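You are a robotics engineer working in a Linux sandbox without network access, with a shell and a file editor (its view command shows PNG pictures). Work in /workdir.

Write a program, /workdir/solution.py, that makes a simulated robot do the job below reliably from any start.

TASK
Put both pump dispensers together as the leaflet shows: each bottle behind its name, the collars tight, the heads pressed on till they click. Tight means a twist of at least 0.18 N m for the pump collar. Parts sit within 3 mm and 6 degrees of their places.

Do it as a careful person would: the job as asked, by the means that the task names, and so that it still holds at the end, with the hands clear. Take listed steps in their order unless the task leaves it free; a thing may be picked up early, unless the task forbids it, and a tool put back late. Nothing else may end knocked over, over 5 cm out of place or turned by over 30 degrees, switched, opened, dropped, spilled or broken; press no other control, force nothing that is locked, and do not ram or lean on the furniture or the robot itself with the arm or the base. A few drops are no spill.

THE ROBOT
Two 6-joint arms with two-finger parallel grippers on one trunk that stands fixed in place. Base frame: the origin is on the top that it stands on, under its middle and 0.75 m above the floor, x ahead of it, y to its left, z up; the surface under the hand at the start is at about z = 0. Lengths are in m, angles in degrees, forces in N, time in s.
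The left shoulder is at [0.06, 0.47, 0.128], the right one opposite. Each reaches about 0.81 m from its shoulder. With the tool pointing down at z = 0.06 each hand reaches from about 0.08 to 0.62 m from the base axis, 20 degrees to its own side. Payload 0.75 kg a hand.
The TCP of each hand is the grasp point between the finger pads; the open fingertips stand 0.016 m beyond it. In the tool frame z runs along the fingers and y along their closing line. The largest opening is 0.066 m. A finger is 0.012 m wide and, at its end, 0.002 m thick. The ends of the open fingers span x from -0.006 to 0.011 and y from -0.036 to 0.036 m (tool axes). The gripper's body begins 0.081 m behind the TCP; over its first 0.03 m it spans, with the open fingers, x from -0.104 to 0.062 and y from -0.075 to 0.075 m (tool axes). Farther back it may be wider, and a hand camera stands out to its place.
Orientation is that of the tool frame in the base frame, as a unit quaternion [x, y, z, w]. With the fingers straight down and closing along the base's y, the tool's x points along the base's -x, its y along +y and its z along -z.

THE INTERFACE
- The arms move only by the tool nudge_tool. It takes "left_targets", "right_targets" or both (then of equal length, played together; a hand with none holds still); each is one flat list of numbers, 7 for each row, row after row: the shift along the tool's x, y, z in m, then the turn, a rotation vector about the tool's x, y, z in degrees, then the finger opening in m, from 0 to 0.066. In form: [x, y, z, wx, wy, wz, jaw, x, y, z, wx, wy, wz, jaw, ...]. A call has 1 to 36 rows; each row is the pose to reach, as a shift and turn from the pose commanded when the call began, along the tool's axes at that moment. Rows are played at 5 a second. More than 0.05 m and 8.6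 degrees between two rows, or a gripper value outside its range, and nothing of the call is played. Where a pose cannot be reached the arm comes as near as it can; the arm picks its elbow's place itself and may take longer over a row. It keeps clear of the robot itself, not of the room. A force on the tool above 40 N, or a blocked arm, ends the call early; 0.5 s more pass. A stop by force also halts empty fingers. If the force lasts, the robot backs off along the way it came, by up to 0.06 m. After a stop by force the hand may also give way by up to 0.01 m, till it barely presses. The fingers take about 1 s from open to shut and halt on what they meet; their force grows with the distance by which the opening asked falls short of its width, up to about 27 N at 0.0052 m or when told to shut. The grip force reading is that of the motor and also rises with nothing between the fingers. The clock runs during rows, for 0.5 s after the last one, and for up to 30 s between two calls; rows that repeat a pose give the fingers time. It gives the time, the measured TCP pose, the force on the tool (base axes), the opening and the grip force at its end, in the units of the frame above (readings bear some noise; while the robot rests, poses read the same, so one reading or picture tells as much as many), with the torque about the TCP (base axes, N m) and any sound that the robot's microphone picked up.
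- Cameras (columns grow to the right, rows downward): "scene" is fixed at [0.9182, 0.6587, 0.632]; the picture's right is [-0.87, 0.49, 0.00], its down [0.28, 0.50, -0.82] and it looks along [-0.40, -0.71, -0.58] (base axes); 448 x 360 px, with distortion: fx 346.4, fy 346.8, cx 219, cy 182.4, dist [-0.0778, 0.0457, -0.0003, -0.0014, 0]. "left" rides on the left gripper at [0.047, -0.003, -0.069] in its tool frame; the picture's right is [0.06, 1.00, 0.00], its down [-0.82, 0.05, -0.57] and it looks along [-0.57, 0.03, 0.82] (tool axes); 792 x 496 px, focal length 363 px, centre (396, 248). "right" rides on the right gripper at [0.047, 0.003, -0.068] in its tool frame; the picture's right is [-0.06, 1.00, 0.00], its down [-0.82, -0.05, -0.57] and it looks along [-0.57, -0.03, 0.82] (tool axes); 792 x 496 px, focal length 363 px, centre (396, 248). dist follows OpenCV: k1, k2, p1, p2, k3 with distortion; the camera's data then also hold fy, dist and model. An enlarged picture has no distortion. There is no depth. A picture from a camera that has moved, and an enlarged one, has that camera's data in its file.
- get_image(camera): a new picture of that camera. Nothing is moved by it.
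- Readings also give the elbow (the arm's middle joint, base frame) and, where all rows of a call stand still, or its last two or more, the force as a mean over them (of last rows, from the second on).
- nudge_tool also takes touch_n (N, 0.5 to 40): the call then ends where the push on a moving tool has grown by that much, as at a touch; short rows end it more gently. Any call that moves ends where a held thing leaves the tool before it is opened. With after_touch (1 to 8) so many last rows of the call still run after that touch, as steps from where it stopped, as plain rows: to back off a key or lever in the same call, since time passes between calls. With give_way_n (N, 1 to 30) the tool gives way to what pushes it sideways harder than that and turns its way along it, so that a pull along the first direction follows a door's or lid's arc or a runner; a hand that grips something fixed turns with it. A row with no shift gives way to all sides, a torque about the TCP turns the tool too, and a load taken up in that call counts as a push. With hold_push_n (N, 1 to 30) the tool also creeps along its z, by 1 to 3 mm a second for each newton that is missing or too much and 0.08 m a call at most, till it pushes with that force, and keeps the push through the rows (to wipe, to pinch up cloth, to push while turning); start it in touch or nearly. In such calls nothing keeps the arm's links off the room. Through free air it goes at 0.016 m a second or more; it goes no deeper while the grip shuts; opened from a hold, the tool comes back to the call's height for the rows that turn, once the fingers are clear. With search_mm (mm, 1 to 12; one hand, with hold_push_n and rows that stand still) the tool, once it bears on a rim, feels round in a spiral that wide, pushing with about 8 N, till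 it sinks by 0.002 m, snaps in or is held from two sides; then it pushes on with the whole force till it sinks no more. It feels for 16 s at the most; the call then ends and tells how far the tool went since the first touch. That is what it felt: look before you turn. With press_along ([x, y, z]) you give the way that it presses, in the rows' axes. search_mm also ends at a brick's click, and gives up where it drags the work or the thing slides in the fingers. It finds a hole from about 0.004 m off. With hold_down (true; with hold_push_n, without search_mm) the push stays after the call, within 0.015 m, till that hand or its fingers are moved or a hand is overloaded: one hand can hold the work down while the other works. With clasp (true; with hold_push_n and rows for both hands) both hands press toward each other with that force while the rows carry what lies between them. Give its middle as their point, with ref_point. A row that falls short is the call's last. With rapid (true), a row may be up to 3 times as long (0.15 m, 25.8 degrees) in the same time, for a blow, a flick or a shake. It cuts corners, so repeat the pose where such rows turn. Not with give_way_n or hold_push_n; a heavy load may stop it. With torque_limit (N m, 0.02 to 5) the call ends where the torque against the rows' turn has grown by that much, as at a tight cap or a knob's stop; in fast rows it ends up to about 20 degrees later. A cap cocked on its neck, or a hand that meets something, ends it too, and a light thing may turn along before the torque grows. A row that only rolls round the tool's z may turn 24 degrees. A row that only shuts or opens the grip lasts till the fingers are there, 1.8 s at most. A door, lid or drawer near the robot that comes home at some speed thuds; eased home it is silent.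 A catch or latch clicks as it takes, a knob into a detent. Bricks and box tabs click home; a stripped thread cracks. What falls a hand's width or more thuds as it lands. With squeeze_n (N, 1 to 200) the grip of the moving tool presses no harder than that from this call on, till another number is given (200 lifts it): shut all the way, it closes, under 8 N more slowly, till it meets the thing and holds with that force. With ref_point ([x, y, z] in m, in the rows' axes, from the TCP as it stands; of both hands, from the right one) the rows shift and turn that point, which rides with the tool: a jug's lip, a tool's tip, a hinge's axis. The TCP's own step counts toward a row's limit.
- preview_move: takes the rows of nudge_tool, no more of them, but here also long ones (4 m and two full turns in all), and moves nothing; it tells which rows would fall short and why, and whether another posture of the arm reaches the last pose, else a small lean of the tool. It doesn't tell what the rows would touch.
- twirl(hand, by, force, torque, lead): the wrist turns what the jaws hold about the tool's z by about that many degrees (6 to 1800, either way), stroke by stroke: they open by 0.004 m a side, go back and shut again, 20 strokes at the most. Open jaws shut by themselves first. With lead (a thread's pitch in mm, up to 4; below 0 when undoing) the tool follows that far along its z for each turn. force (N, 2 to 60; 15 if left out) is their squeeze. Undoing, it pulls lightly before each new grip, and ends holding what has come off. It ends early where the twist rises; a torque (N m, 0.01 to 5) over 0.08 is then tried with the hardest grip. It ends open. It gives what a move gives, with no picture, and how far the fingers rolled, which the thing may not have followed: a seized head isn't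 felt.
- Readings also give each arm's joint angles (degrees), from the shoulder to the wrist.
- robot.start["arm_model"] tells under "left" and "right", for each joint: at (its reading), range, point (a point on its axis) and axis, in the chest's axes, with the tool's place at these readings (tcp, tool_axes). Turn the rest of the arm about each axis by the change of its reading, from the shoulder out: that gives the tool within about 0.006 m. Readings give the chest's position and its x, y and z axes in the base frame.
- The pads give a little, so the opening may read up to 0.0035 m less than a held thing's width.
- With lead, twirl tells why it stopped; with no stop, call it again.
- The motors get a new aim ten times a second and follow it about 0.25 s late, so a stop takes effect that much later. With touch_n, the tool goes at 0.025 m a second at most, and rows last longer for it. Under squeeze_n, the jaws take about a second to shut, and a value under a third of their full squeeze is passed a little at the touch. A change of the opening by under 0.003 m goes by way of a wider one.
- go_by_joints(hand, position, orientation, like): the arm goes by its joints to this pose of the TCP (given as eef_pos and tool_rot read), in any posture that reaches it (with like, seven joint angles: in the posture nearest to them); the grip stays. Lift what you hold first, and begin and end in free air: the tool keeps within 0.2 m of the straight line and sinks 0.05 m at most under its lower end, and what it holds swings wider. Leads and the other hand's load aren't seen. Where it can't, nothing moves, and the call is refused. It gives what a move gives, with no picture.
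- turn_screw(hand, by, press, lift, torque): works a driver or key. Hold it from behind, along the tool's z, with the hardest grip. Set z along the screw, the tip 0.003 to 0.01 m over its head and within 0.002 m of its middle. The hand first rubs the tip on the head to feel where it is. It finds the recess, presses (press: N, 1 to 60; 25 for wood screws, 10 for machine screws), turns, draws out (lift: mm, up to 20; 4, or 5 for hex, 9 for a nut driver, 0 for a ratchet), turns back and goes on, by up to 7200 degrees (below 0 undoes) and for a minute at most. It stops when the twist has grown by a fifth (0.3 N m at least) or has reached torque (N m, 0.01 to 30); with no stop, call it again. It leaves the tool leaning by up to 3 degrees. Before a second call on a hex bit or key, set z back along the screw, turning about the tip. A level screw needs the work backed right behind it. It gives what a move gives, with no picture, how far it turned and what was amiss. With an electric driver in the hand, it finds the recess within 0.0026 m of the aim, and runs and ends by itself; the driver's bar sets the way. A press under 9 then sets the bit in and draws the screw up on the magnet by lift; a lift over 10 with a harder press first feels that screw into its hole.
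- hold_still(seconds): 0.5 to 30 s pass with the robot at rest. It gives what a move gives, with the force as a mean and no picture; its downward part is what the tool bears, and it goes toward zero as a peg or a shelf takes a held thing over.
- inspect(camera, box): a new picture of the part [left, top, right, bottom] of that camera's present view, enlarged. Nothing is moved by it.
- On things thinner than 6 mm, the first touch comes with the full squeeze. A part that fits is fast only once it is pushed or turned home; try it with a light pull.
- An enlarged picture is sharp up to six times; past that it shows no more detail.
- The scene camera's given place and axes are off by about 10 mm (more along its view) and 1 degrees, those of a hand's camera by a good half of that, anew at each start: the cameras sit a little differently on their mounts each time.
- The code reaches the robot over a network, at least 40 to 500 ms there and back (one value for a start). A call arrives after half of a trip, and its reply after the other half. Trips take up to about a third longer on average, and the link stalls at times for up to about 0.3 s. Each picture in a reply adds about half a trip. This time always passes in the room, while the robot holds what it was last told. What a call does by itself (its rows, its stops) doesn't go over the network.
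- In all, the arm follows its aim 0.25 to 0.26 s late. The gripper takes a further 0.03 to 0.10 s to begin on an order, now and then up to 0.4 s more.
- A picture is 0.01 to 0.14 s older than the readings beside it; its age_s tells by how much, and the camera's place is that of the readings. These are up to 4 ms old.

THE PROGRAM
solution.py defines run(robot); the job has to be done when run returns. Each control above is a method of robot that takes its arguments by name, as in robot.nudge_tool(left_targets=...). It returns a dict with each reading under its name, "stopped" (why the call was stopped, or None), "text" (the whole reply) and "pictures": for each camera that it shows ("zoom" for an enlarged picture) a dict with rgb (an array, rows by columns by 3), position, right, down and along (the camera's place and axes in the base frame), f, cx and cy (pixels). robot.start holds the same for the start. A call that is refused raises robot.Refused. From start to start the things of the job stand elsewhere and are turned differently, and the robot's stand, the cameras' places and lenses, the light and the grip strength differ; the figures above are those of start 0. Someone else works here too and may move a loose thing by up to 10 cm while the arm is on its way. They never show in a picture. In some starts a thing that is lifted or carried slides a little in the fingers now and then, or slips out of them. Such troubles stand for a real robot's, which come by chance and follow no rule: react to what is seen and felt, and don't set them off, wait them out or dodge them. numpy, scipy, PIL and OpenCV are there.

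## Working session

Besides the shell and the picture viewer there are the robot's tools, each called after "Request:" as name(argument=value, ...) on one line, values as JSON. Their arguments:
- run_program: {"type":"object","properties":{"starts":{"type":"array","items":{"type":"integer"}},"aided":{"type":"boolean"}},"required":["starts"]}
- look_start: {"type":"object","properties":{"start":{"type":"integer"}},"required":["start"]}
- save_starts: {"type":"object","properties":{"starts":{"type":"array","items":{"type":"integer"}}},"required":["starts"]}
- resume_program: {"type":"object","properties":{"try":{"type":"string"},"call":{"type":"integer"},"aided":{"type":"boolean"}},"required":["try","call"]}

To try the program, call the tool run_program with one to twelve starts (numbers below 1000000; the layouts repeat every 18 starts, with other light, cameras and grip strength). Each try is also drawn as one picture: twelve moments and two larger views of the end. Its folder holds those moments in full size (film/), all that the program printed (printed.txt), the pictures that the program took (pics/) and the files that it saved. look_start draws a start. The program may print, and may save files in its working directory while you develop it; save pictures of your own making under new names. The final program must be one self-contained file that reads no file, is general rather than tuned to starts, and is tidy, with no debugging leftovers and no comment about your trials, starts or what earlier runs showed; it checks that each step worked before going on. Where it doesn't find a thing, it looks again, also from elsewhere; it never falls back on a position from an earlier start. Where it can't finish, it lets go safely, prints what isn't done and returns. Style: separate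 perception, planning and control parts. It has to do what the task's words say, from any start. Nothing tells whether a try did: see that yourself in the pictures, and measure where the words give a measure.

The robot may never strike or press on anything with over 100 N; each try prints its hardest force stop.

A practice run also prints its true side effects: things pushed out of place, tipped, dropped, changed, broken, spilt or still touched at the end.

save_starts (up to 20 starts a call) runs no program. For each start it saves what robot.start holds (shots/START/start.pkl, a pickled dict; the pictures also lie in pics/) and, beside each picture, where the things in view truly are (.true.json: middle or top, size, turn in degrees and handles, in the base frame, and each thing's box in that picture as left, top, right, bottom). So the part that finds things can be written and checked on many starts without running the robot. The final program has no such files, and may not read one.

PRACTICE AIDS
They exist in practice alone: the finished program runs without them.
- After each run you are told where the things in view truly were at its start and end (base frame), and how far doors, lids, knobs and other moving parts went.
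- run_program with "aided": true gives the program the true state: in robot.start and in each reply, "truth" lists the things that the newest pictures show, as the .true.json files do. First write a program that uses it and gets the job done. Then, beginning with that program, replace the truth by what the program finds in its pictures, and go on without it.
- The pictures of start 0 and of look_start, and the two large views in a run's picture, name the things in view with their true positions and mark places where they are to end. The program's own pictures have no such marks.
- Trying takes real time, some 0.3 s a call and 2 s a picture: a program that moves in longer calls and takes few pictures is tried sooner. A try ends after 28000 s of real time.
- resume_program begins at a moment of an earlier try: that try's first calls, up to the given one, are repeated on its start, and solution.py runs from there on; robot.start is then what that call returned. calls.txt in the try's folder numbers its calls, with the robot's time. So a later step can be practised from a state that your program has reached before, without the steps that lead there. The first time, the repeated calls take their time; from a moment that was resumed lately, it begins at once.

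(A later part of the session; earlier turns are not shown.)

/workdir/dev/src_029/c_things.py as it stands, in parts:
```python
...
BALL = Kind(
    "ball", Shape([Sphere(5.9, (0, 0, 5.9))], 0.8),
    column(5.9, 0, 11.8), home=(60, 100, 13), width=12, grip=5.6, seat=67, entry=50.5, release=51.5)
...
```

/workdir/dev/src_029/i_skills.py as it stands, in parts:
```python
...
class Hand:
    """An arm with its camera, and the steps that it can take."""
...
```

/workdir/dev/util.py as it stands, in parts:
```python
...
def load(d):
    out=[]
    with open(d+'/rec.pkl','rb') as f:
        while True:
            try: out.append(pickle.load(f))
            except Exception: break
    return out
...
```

View /tmp/a.png

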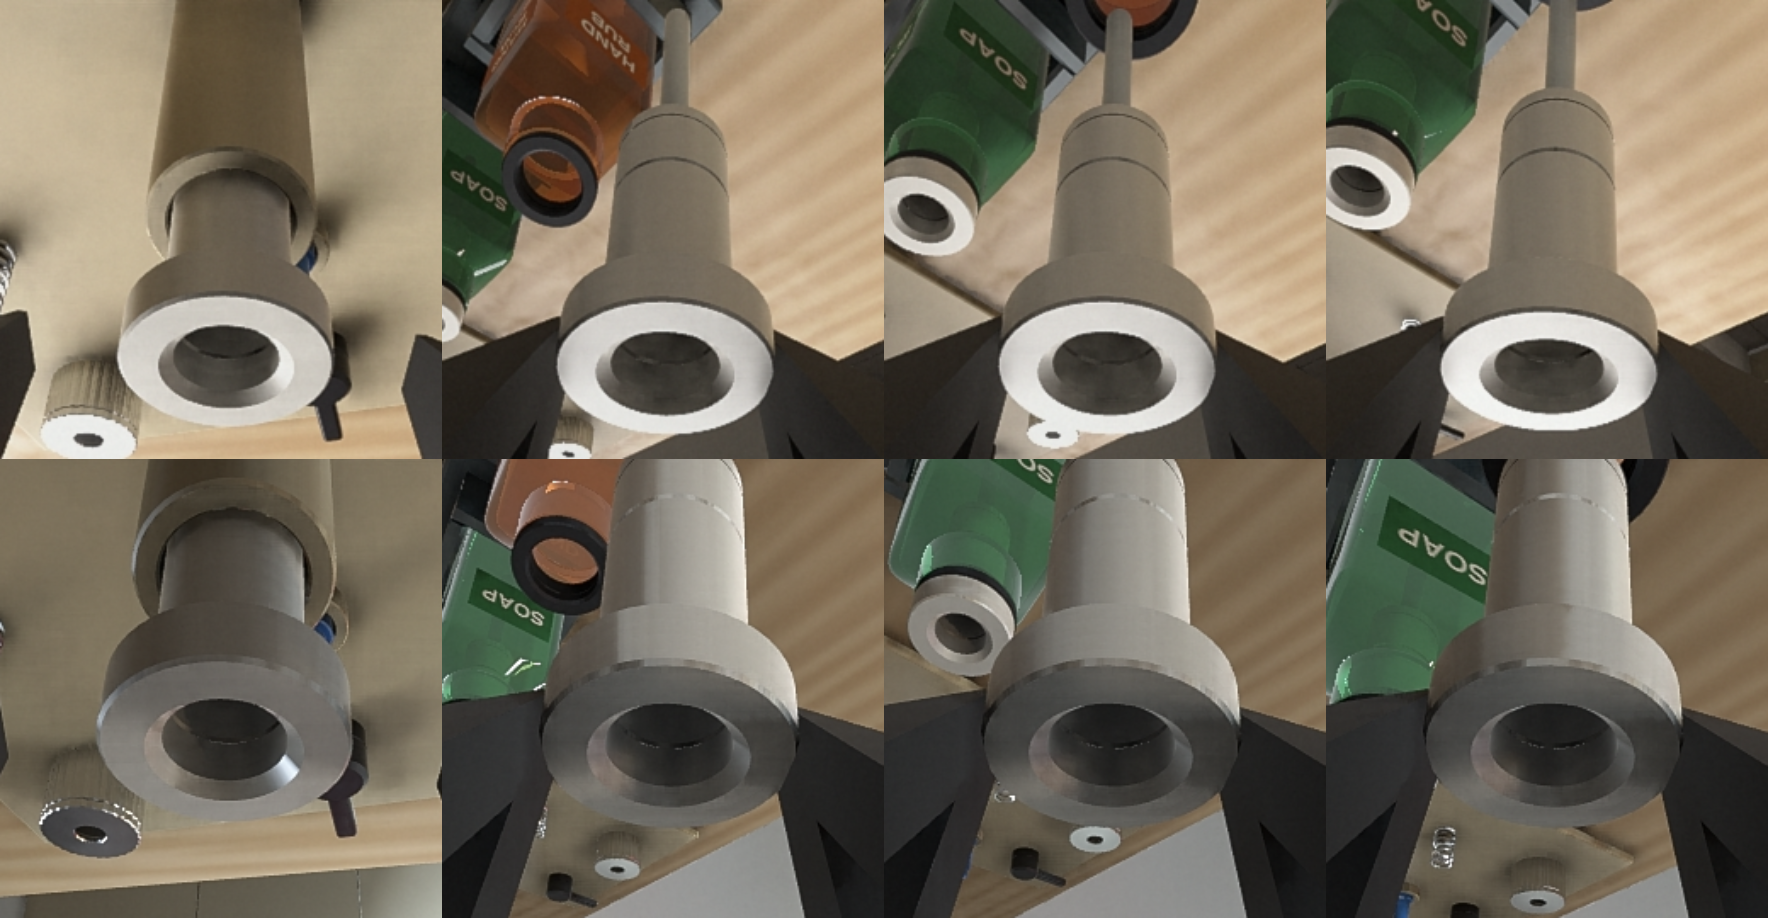

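```bash
cd /workdir/dev; python3 - <<'EOF'
import json,numpy as np
np.set_printoptions(precision=1,suppress=True)
for n in(229,231,233):
    j=json.load(open('/workdir/runs/030_start139/pics/%d_left.json'%n)); print(n,np.array(j['position'])*1000,np.degrees(np.arccos(-j['along'][2])).round(1))
EOF
cat > z_short.py <<'EOF'
_add=Hand.add
def add(s,kind):
    if kind is BALL: raise SystemExit
    _add(s,kind)
Hand.add=add
EOF
./mk.sh z_spy.py z_short.py; cat snap.py lib.py mkres.py | cut -c1-220; cat src/d_vision.py
```

```text
229 [383.2 170.5 301.7] 58.8
231 [400.4  90.2 289.5] 58.0
233 [399.8  91.6 276.9] 62.7

# ---- snapshots of the Job's state ----
import pickle, io
def dump_job(job,G):
    class Pk(pickle.Pickler):
        def persistent_id(s,o):
            if isinstance(o,type) and o.__name__ in G and o.__module__==G['Pose'].__module__: return o.__name__
            if isinstance(o,G['Kind']): return o.name.upper()
            if o is job.robot: return 'ROBOT'
    b=io.BytesIO(); Pk(b).dump(job); return b.getvalue()
def load_job(data,G,robot):
    class Un(pickle.Unpickler):
        def persistent_load(s,k): return robot if k=='ROBOT' else G[k]
    return Un(io.BytesIO(data)).load()
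def keep_snaps(G,path='snaps.pkl'):
    import sys
    f=open(path,'wb'); J=G.setdefault('JOBS',[]); init=G['Job'].__init__; view=G['HandCamera'].view; park=G['Hand'].park
    def put(tag,side): 
        if J: pickle.dump((G['REC'].n-1,tag,side,dump_job(J[-1],G)),f); f.flush()
    def i(s,*a): init(s,*a); J.append(s)
    def v(s): r=view(s); put('/'.join(n for n in(sys._getframe(k).f_code.co_name for k in range(1,6)) if n!='g'),s.arm.side); return r
    def p(s): park(s); put('park',s.side)
    G['Job'].__init__=i; G['HandCamera'].view=v; G['Hand'].park=p
def snaps(d):
    out=[]
    with open(f'/workdir/runs/{d}/snaps.pkl','rb') as f:
        while True:
            try: out.append(pickle.load(f))
            except Exception: return out
import os; os.environ['OMP_NUM_THREADS']=os.environ['OPENBLAS_NUM_THREADS']='1'
import sys,json; sys.path.insert(0,'/workdir/dev')
from util import *
exec(''.join(open(f).read() for f in sorted(glob.glob('/workdir/dev/src/*.py'))))
np.set_printoptions(precision=2,suppress=True,linewidth=200)
def P(p): return '(%.1f %.1f %.1f y%.1f l%.1f)'%(*p.p,p.yaw,p.lean)
def draw(view,items,gamma=0.7,zoom=1,at=None,size=None):
    im=np.uint8(255*(view.rgb[...,::-1]/255)**gamma).copy(); o=np.zeros(2)
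    if at is not None:
        o=view.project(at)-np.array(size)/2/zoom; im=cv2.warpAffine(im,np.array([[zoom,0,-o[0]*zoom],[0,zoom,-o[1]*zoom]]),size,flags=cv2.INTER_CUBIC)
    for shape,pose in items:
        _,px,n=view.outline(shape,pose)
        if len(px)==0: continue
        off,cl=view.edges_near(px,n,2)
        for (x,y),f,c in zip((px-o)*zoom,off,cl): cv2.circle(im,(int(x*16),int(y*16)),14,(0,255,0) if c>0.3 and abs(f)<1 else (0,0,255),-1,cv2.LINE_AA,4)
    return im
def label(im,t):
    for c,k in(((0,0,0),3),((0,255,255),1)): cv2.putText(im,t,(3,14),0,.45,c,k,cv2.LINE_AA)
    return im
from snap import *
class Still:
    """robot that only serves one recorded picture"""
    def __init__(s,p): s.p=p
    def get_image(s,camera): return {'pictures':{camera:dict(s.p,rgb=rgb(s.p))}}
def shots(pattern,want):
    """yields (run, n, hand, picture) for snapshots where want(tag,hand)"""
    for d in sorted(glob.glob(f'/workdir/runs/{pattern}*')):
        if not os.path.exists(d+'/snaps.pkl'): continue
        Q={p['n']:p for p in pics(d)}; d=d.split('/')[-1]
        for n,tag,side,data in snaps(d):
            if tag=='park': continue
            h=load_job(data,globals(),Still(Q[n])).hands[side]
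            if want(tag,h): yield d,n,h,Q[n]
def true(p,name,near):
    T=[t for t in p['truth'] or [] if name in t['name'] and 'board' not in t['name'] and np.hypot(*(np.array(t['centre'][:2])*1000-near[:2]))<40]
    return T[0] if T else None
# mkres.py run n -> res.py with the snapshot after call n
import sys,base64,zlib,pickle; from snap import *; from util import load
d,n=sys.argv[1],int(sys.argv[2]); data=[s for s in snaps(d) if s[0]==n][-1][3]
st=load('/workdir/runs/'+d)[0][4]['pictures']['scene']
open('res.py','w').write('''
import base64,zlib
def resumed(robot):
    job=load_job(zlib.decompress(base64.b64decode(%r)),globals(),robot); JOBS.append(job); robot.n=%d
    robot.start=dict(robot.start,pictures={'scene':dict(%r,rgb=np.zeros((360,448,3),np.uint8))})
    return job
'''%(base64.b64encode(zlib.compress(data)),n+1,{k:(list(map(float,v)) if hasattr(v,'__len__') else v) for k,v in st.items() if k in('position','right','down','along','f','cx','cy')}))
# --------------------------------------------------------------------------
# Perception: matching shapes to the edges in a picture
# --------------------------------------------------------------------------

DIRECTIONS = 12


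def sample(image, places):
    places = np.asarray(places, np.float32)
    return cv2.remap(image, places[..., 0], places[..., 1], cv2.INTER_LINEAR, borderMode=cv2.BORDER_REPLICATE)


class View:
    """A picture with its camera. `masked` marks pixels to ignore, `covers` lists solids that may hide things."""

    def __init__(self, picture, eye):
        self.rgb = np.asarray(picture["rgb"], np.float32)
        self.f = float(picture["f"])
        self.centre = np.array([picture["cx"], picture["cy"]], float) - 0.5
        self.size = np.array(self.rgb.shape[1::-1])
        self.eye = eye
        self.masked = np.zeros(self.rgb.shape[:2], bool)
        self.covers = []
        self.smooth = cv2.GaussianBlur(self.rgb, (0, 0), 0.8)
        self.gx = cv2.Scharr(self.smooth, -1, 1, 0, scale=1 / 32)
        self.gy = cv2.Scharr(self.smooth, -1, 0, 1, scale=1 / 32)
        grain = np.percentile(np.sqrt((self.gx[::3, ::3] ** 2).mean(2)), 40)
        self.faint = 1.6 * grain + 0.1 + 0.008 * cv2.blur(self.smooth.mean(2), (7, 7))
        self._distances = None

    def project(self, points):
        local = (points - self.eye.p) @ self.eye.R
        return self.centre + self.f * local[..., :2] / np.maximum(local[..., 2:], 1.0)

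    def ray(self, pixel):
        flat = (np.asarray(pixel, float) - self.centre) / self.f
        return unit(np.concatenate([flat, np.ones_like(flat[..., :1])], -1)) @ self.eye.R.T

    def on_plane(self, pixel, height):
        ray = self.ray(pixel)
        return self.eye.p + ray * (height - self.eye.p[2]) / np.minimum(ray[..., 2:], -1e-3)

    def scale_at(self, point):
        """Pixels per millimetre."""
        return self.f / max((point - self.eye.p) @ self.eye.R[:, 2], 20.0)

    def mask(self, points, border):
        """Ignores the part of the picture that these points span, and some pixels more."""
        mask = np.zeros(self.masked.shape, np.uint8)
        hull = cv2.convexHull(np.int32(np.clip(self.project(points), -9000, 9000)))
        cv2.fillConvexPoly(mask, hull, 1)
        cv2.polylines(mask, [hull], True, 1, 2 * border)
        self.masked |= mask > 0

    def covered_by(self, solid):
        view = copy.copy(self)
        view.covers = self.covers + [solid]
        return view

    def shows(self, points):
        pixels = self.project(points)
        index = np.clip(np.rint(pixels), 0, self.size - 1).astype(int)
        shown = np.all((pixels > 2) & (pixels < self.size - 3), -1) & ~self.masked[index[..., 1], index[..., 0]]
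        for cover in self.covers:
            shown &= ~cover.hides(points, self.eye.p)
        return shown

    def outline(self, shape, pose, clip=True):
        """The shape's visible edge points, with their pixels and their normals in the picture."""
        points, tangents = shape.edges(pose.inverse() @ self.eye.p)
        points, tangents = pose @ points, tangents @ pose.R.T
        if clip:
            shown = self.shows(points)
            points, tangents = points[shown], tangents[shown]
        pixels = self.project(points)
        return points, pixels, unit(self.project(points + 0.01 * tangents) - pixels)[:, ::-1] * [1, -1]

    def edges_near(self, pixels, normals, reach):
        """For each pixel, the offset along its normal to the likeliest edge, and how clear that is (0 to 1)."""
        offsets = np.arange(-np.ceil(reach) - 0.5, np.ceil(reach) + 0.75, 0.5)
        tangents = normals[:, ::-1] * [-1, 1]
        places = pixels[:, None] + offsets[:, None] * normals[:, None]
        gx, gy = (np.mean([sample(g, places + side * tangents[:, None]) for side in (-1.5, 0, 1.5)], 0)
                  for g in (self.gx, self.gy))
        nx, ny = normals[:, None, :1], normals[:, None, 1:]
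        across = np.sqrt(((gx * nx + gy * ny) ** 2).mean(2))
        askew = np.sqrt(((gy * nx - gx * ny) ** 2).mean(2))
        before, peak, after = across[:, :-2], across[:, 1:-1], across[:, 2:]
        ratio = peak / sample(self.faint, places)[:, 1:-1]
        valid = (peak >= before) & (peak > after) & (askew[:, 1:-1] < 0.45 * peak) & (ratio > 1)
        exact = offsets[1:-1] + 0.25 * (before - after) / np.minimum(before - 2 * peak + after, -1e-6)
        merit = np.where(valid, np.log1p(ratio) * np.exp(-np.minimum((exact / reach) ** 2, 9)), 0)
        best = np.arange(len(pixels)), merit.argmax(1)
        clear = np.where(valid[best], 1 - np.exp(-(ratio[best] - 0.7) / 1.2), 0)
        return np.where(valid[best], exact[best], 0), clear

    def distances(self):
        """For each edge direction, a map of the distance to the nearest such edge; -1 where nothing is seen."""
        if self._distances is None:
            xx, yy, xy = (cv2.GaussianBlur((a * b).mean(2), (0, 0), 0.7)
                          for a, b in ((self.gx, self.gx), (self.gy, self.gy), (self.gx, self.gy)))
            angle = 0.5 * np.arctan2(2 * xy, xx - yy)
            strength = 100 * np.minimum(np.sqrt(np.hypot(xx - yy, 2 * xy)) / self.faint, 150)
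            dx, dy = (np.int16(strength * part(angle)) for part in (np.cos, np.sin))
            thin = (cv2.Canny(dx, dy, 110, 190, L2gradient=True) > 0) & ~self.masked
            maps = []
            for k in range(DIRECTIONS):
                alike = thin & (np.abs(wrap(angle - k * np.pi / DIRECTIONS, np.pi)) < 1.05 * np.pi / DIRECTIONS)
                distance = cv2.distanceTransform(np.uint8(~alike), cv2.DIST_L2, 3)
                maps.append(np.pad(np.where(self.masked, -1, np.minimum(distance, 99)), 1, constant_values=-1))
            self._distances = np.array(maps, np.float32)
        return self._distances


def scan(view, shape, pose, shifts, slack, most=130):
    """How well the shape matches at each of many shifts, with edges counted up to `slack` mm away."""
    points, _, normals = view.outline(shape, pose, clip=False)
    chosen = np.linspace(0, len(points) - 1, min(most, len(points))).astype(int)
    kinds = np.rint(np.arctan2(normals[chosen, 1], normals[chosen, 0]) * DIRECTIONS / np.pi).astype(int) % DIRECTIONS
    local = np.float32((points[chosen] - view.eye.p) @ view.eye.R)
    maps, scores = view.distances(), []
    for batch in np.array_split(np.float32(shifts @ view.eye.R), 1 + len(shifts) // 3000):
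        scale = np.float32(view.f) / np.maximum(local[:, 2] + batch[:, 2:], 1)
        u, v = (np.clip((local[:, k] + batch[:, k:k + 1]) * scale + np.float32(view.centre[k] + 1.5),
                        0, view.size[k] + 1).astype(np.int32) for k in (0, 1))
        distance = maps[kinds, v, u]
        match = np.maximum(1 - (distance / (slack * scale + 1)) ** 2, 0)
        scores.append(np.where(distance < 0, 0.25, match).mean(1))
    return np.concatenate(scores)


def best_apart(shifts, scores, count, apart):
    """Indices of the best scores whose shifts lie some way from each other."""
    scores, chosen = scores.copy(), []
    while len(chosen) < count and np.isfinite(scores.max()):
        chosen.append(int(scores.argmax()))
        scores[np.linalg.norm(shifts - shifts[chosen[-1]], axis=1) < apart] = -np.inf
    return chosen


@dataclass
class Match:
    pose: Pose
    score: float        # share of the visible outline that lies on edges
    count: int          # outline points in view
    info: np.ndarray    # what the pictures tell about the pose, as an inverse covariance


def best_of(matches):
    """The match with the highest score; those that are largely out of view count for less."""
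    most = max(max(match.count for match in matches), 1)
    return max(matches, key=lambda match: match.score * min(1.0, 1.5 * match.count / most))


def edge_equations(view, shape, pose, reach):
    """Linear equations that tie a step of the pose to the edges found near the shape's outline."""
    points, pixels, normals = view.outline(shape, pose)
    if not len(points):
        return np.zeros((0, 6)), np.zeros(0), np.zeros(0)
    offsets, clear = view.edges_near(pixels, normals, reach)
    local = (points - view.eye.p) @ view.eye.R
    depth = np.maximum(local[:, 2:], 1.0)
    pull = np.hstack([normals, -(normals * local[:, :2]).sum(1, keepdims=True) / depth]) * view.f / depth
    pull = pull @ view.eye.R.T
    return np.hstack([pull, np.radians(np.cross(points - pose.p, pull))]), offsets, clear


def stiffness(sigmas, frame=np.eye(3), pivot=(0, 0, 0)):
    """Inverse covariance of a pose, from six deviations along and about a frame's axes at a pivot off its origin."""
    lever = np.eye(6)
    lever[:3, 3:] = np.radians(np.cross(np.eye(3), pivot)).T
    root = np.kron(np.eye(2), frame.T) @ lever / np.reshape(sigmas, (6, 1))
    return root.T @ root


def refine(sights, pose, prior, anchor=None, reaches=(5, 3.5, 2.5, 2, 1.5)):
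    """Draws shapes onto edges, given (view, shape) pairs; `prior` is the stiffness that ties the pose to `anchor`."""
    anchor = anchor or pose
    for reach in reaches:
        slopes, offsets, clear = (np.concatenate(parts) for parts in
                                  zip(*(edge_equations(view, shape, pose, reach) for view, shape in sights)))
        away, step = pose.step_from(anchor), np.zeros(6)
        for width in (0.6 * reach, 0.4 * reach, 0.3 * reach):
            weights = clear / (1 + ((offsets - slopes @ step) / width) ** 2) ** 2
            info = slopes.T @ (slopes * weights[:, None]) / 0.7 ** 2
            step = np.linalg.solve(info + prior, slopes.T @ (weights * offsets) / 0.7 ** 2 - prior @ away)
        pose = pose.stepped(step)
    agreement = clear * np.exp(-0.5 * ((offsets - slopes @ step) / 0.8) ** 2)
    return Match(pose, float(agreement.sum() / max(len(clear), 12)), len(clear), info)
```

Request:
run_program(starts=[139,140], aided=true)

```text
start 139: the program ran to its end; ended at 343 s after 223 calls; force stops 0; side effects: none; picture: runs/031_start139/film.png
truly, at the start (base frame, m): dispenser holder middle [0.593, -0.055, 0.019], turned 106.0 degrees; soap bottle middle [0.452, -0.353, 0.06], turned 92.0 degrees; neck seal middle [0.439, -0.253, 0.013], turned -88.0 degrees; pump barrel middle [0.537, -0.351, 0.062], turned -88.0 degrees; valve ball middle [0.509, -0.251, 0.027], turned -88.0 degrees; pump spring middle [0.584, -0.249, 0.021], turned -88.0 degrees; pump piston middle [0.607, -0.349, 0.03], turned -88.0 degrees; hand rub bottle middle [0.411, 0.328, 0.06], turned 92.0 degrees; neck seal middle [0.404, 0.228, 0.013], turned -88.0 degrees; pump barrel middle [0.496, 0.331, 0.062], turned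 -88.0 degrees; valve ball middle [0.474, 0.23, 0.027], turned -88.0 degrees; pump spring middle [0.549, 0.233, 0.021], turned -88.0 degrees; pump piston middle [0.566, 0.333, 0.03], turned -88.0 degrees; pump collar middle [0.666, -0.247, 0.022], turned -88.0 degrees; pump head middle [0.68, -0.347, 0.019], turned 92.0 degrees; pump collar middle [0.631, 0.236, 0.022], turned -88.0 degrees
truly, at the end (base frame, m): dispenser holder middle [0.446, -0.005, 0.019], turned 91.0 degrees; soap bottle middle [0.447, -0.051, 0.064], turned 91.0 degrees; neck seal middle [0.447, -0.05, 0.115], turned -59.0 degrees; pump barrel middle [0.448, -0.051, 0.076], turned -60.0 degrees; valve ball middle [0.509, -0.251, 0.027], turned -88.0 degrees; pump spring middle [0.584, -0.249, 0.021], turned -88.0 degrees; pump piston middle [0.606, -0.349, 0.03], turned -88.0 degrees; hand rub bottle middle [0.446, 0.04, 0.064], turned 91.0 degrees; neck seal middle [0.447, 0.04, 0.115], turned -29.0 degrees; pump barrel middle [0.447, 0.04, 0.076], turned -119.0 degrees; valve ball middle [0.474, 0.23, 0.027], turned -88.0 degrees; pump spring middle [0.549, 0.233, 0.021], turned -88.0 degrees; pump piston middle [0.566, 0.333, 0.03], turned -88.0 degrees; pump collar middle [0.666, -0.247, 0.022], turned -88.0 degrees; pump head middle [0.68, -0.347, 0.019], turned 92.0 degrees; pump collar middle [0.631, 0.236, 0.022], turned -88.0 degrees
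)
    ~~~~^^^^^^^^^^^^
  File "solution.py", line 2134, in add
    if kind is BALL: raise SystemExit
                     ^^^^^^^^^^^^^^^^
SystemExit

start 140: the program ran to its end; ended at 345 s after 198 calls; force stops 0; side effects: none; picture: runs/031_start140/film.png
truly, at the start (base frame, m): dispenser holder middle [0.619, -0.062, 0.019], turned 80.0 degrees; soap bottle middle [0.443, -0.334, 0.06], turned 87.0 degrees; neck seal middle [0.438, -0.234, 0.013], turned -93.0 degrees; pump barrel middle [0.528, -0.338, 0.062], turned -93.0 degrees; valve ball middle [0.508, -0.237, 0.027], turned -93.0 degrees; pump spring middle [0.583, -0.241, 0.021], turned -93.0 degrees; pump piston middle [0.598, -0.341, 0.03], turned -93.0 degrees; hand rub bottle middle [0.444, 0.357, 0.06], turned 80.0 degrees; neck seal middle [0.417, 0.261, 0.013], turned -100.0 degrees; pump barrel middle [0.527, 0.343, 0.062], turned -100.0 degrees; pump spring middle [0.56, 0.236, 0.021], turned -100.0 degrees; pump piston middle [0.596, 0.331, 0.03], turned -100.0 degrees; pump collar middle [0.665, -0.245, 0.022], turned -93.0 degrees; pump head middle [0.672, -0.345, 0.019], turned 87.0 degrees; pump collar middle [0.641, 0.222, 0.022], turned -100.0 degrees; pump head middle [0.669, 0.319, 0.019], turned 80.0 degrees
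truly, at the end (base frame, m): dispenser holder middle [0.434, -0.002, 0.019], turned 89.0 degrees; soap bottle middle [0.433, -0.048, 0.064], turned 90.0 degrees; neck seal middle [0.433, -0.048, 0.115], turned -81.0 degrees; pump barrel middle [0.433, -0.048, 0.076], turned -61.0 degrees; valve ball middle [0.508, -0.237, 0.027], turned -93.0 degrees; pump spring middle [0.583, -0.241, 0.021], turned -93.0 degrees; pump piston middle [0.598, -0.341, 0.03], turned -93.0 degrees; hand rub bottle middle [0.435, 0.043, 0.064], turned 89.0 degrees; neck seal middle [0.435, 0.043, 0.115], turned -124.0 degrees; pump barrel middle [0.435, 0.044, 0.076], turned -130.0 degrees; pump spring middle [0.56, 0.236, 0.021], turned -100.0 degrees; pump piston middle [0.596, 0.331, 0.03], turned -100.0 degrees; pump collar middle [0.665, -0.245, 0.022], turned -93.0 degrees; pump head middle [0.672, -0.345, 0.019], turned 87.0 degrees; pump collar middle [0.641, 0.222, 0.022], turned -100.0 degrees; pump head middle [0.669, 0.319, 0.019], turned 80.0 degrees
)
    ~~~~^^^^^^^^^^^^
  File "solution.py", line 2134, in add
    if kind is BALL: raise SystemExit
                     ^^^^^^^^^^^^^^^^
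SystemExit
```

```bash
cd /workdir; ls dev dev/src; wc -l dev/src/*
```

```text
dev:
ag.py
armerr.py
ba.py
ba_holder.pkl
ba_tray.pkl
base.py
bias.py
bl.py
bo.py
bo2.py
coil.py
dims.json
e1.py
e2.py
e3.py
ed.py
ev.py
fin.py
fingers.py
geo.py
hb.py
hd.py
hist.py
hz.py
kin.py
lagdata.py
lib.py
lw.py
mk.sh
mkres.py
mksnaps.py
mm.py
mock.py
mounts.pkl
pl.py
plot.py
r029.txt
reg.py
rep.py
rep2.py
replay.py
res.py
res74.py
seq.py
sk.py
sl.py
sl2.py
snap.py
sp.py
sp2.py
src
src_017
src_020
src_021
src_022
src_027
src_028
src_029
stats.py
t.py
t1.py
t2.py
top.py
tp.py
tslide.py
util.py
v.py
wrap.py
x1.py
x10.py
x2.py
x3.py
x4.py
x5.py
x6.py
x7.py
x8.py
x9.py
x_a.py
x_base.py
y_base.py
z_short.py
z_spy.py
z_tip.py

dev/src:
a_geometry.py
b_solids.py
c_things.py
d_vision.py
e_kinematics.py
f_perception.py
g_planning.py
h_arm.py
i_skills.py
j_job.py
  132 dev/src/a_geometry.py
  219 dev/src/b_solids.py
  184 dev/src/c_things.py
  191 dev/src/d_vision.py
   71 dev/src/e_kinematics.py
  324 dev/src/f_perception.py
  190 dev/src/g_planning.py
  149 dev/src/h_arm.py
  389 dev/src/i_skills.py
  144 dev/src/j_job.py
 1993 total
```

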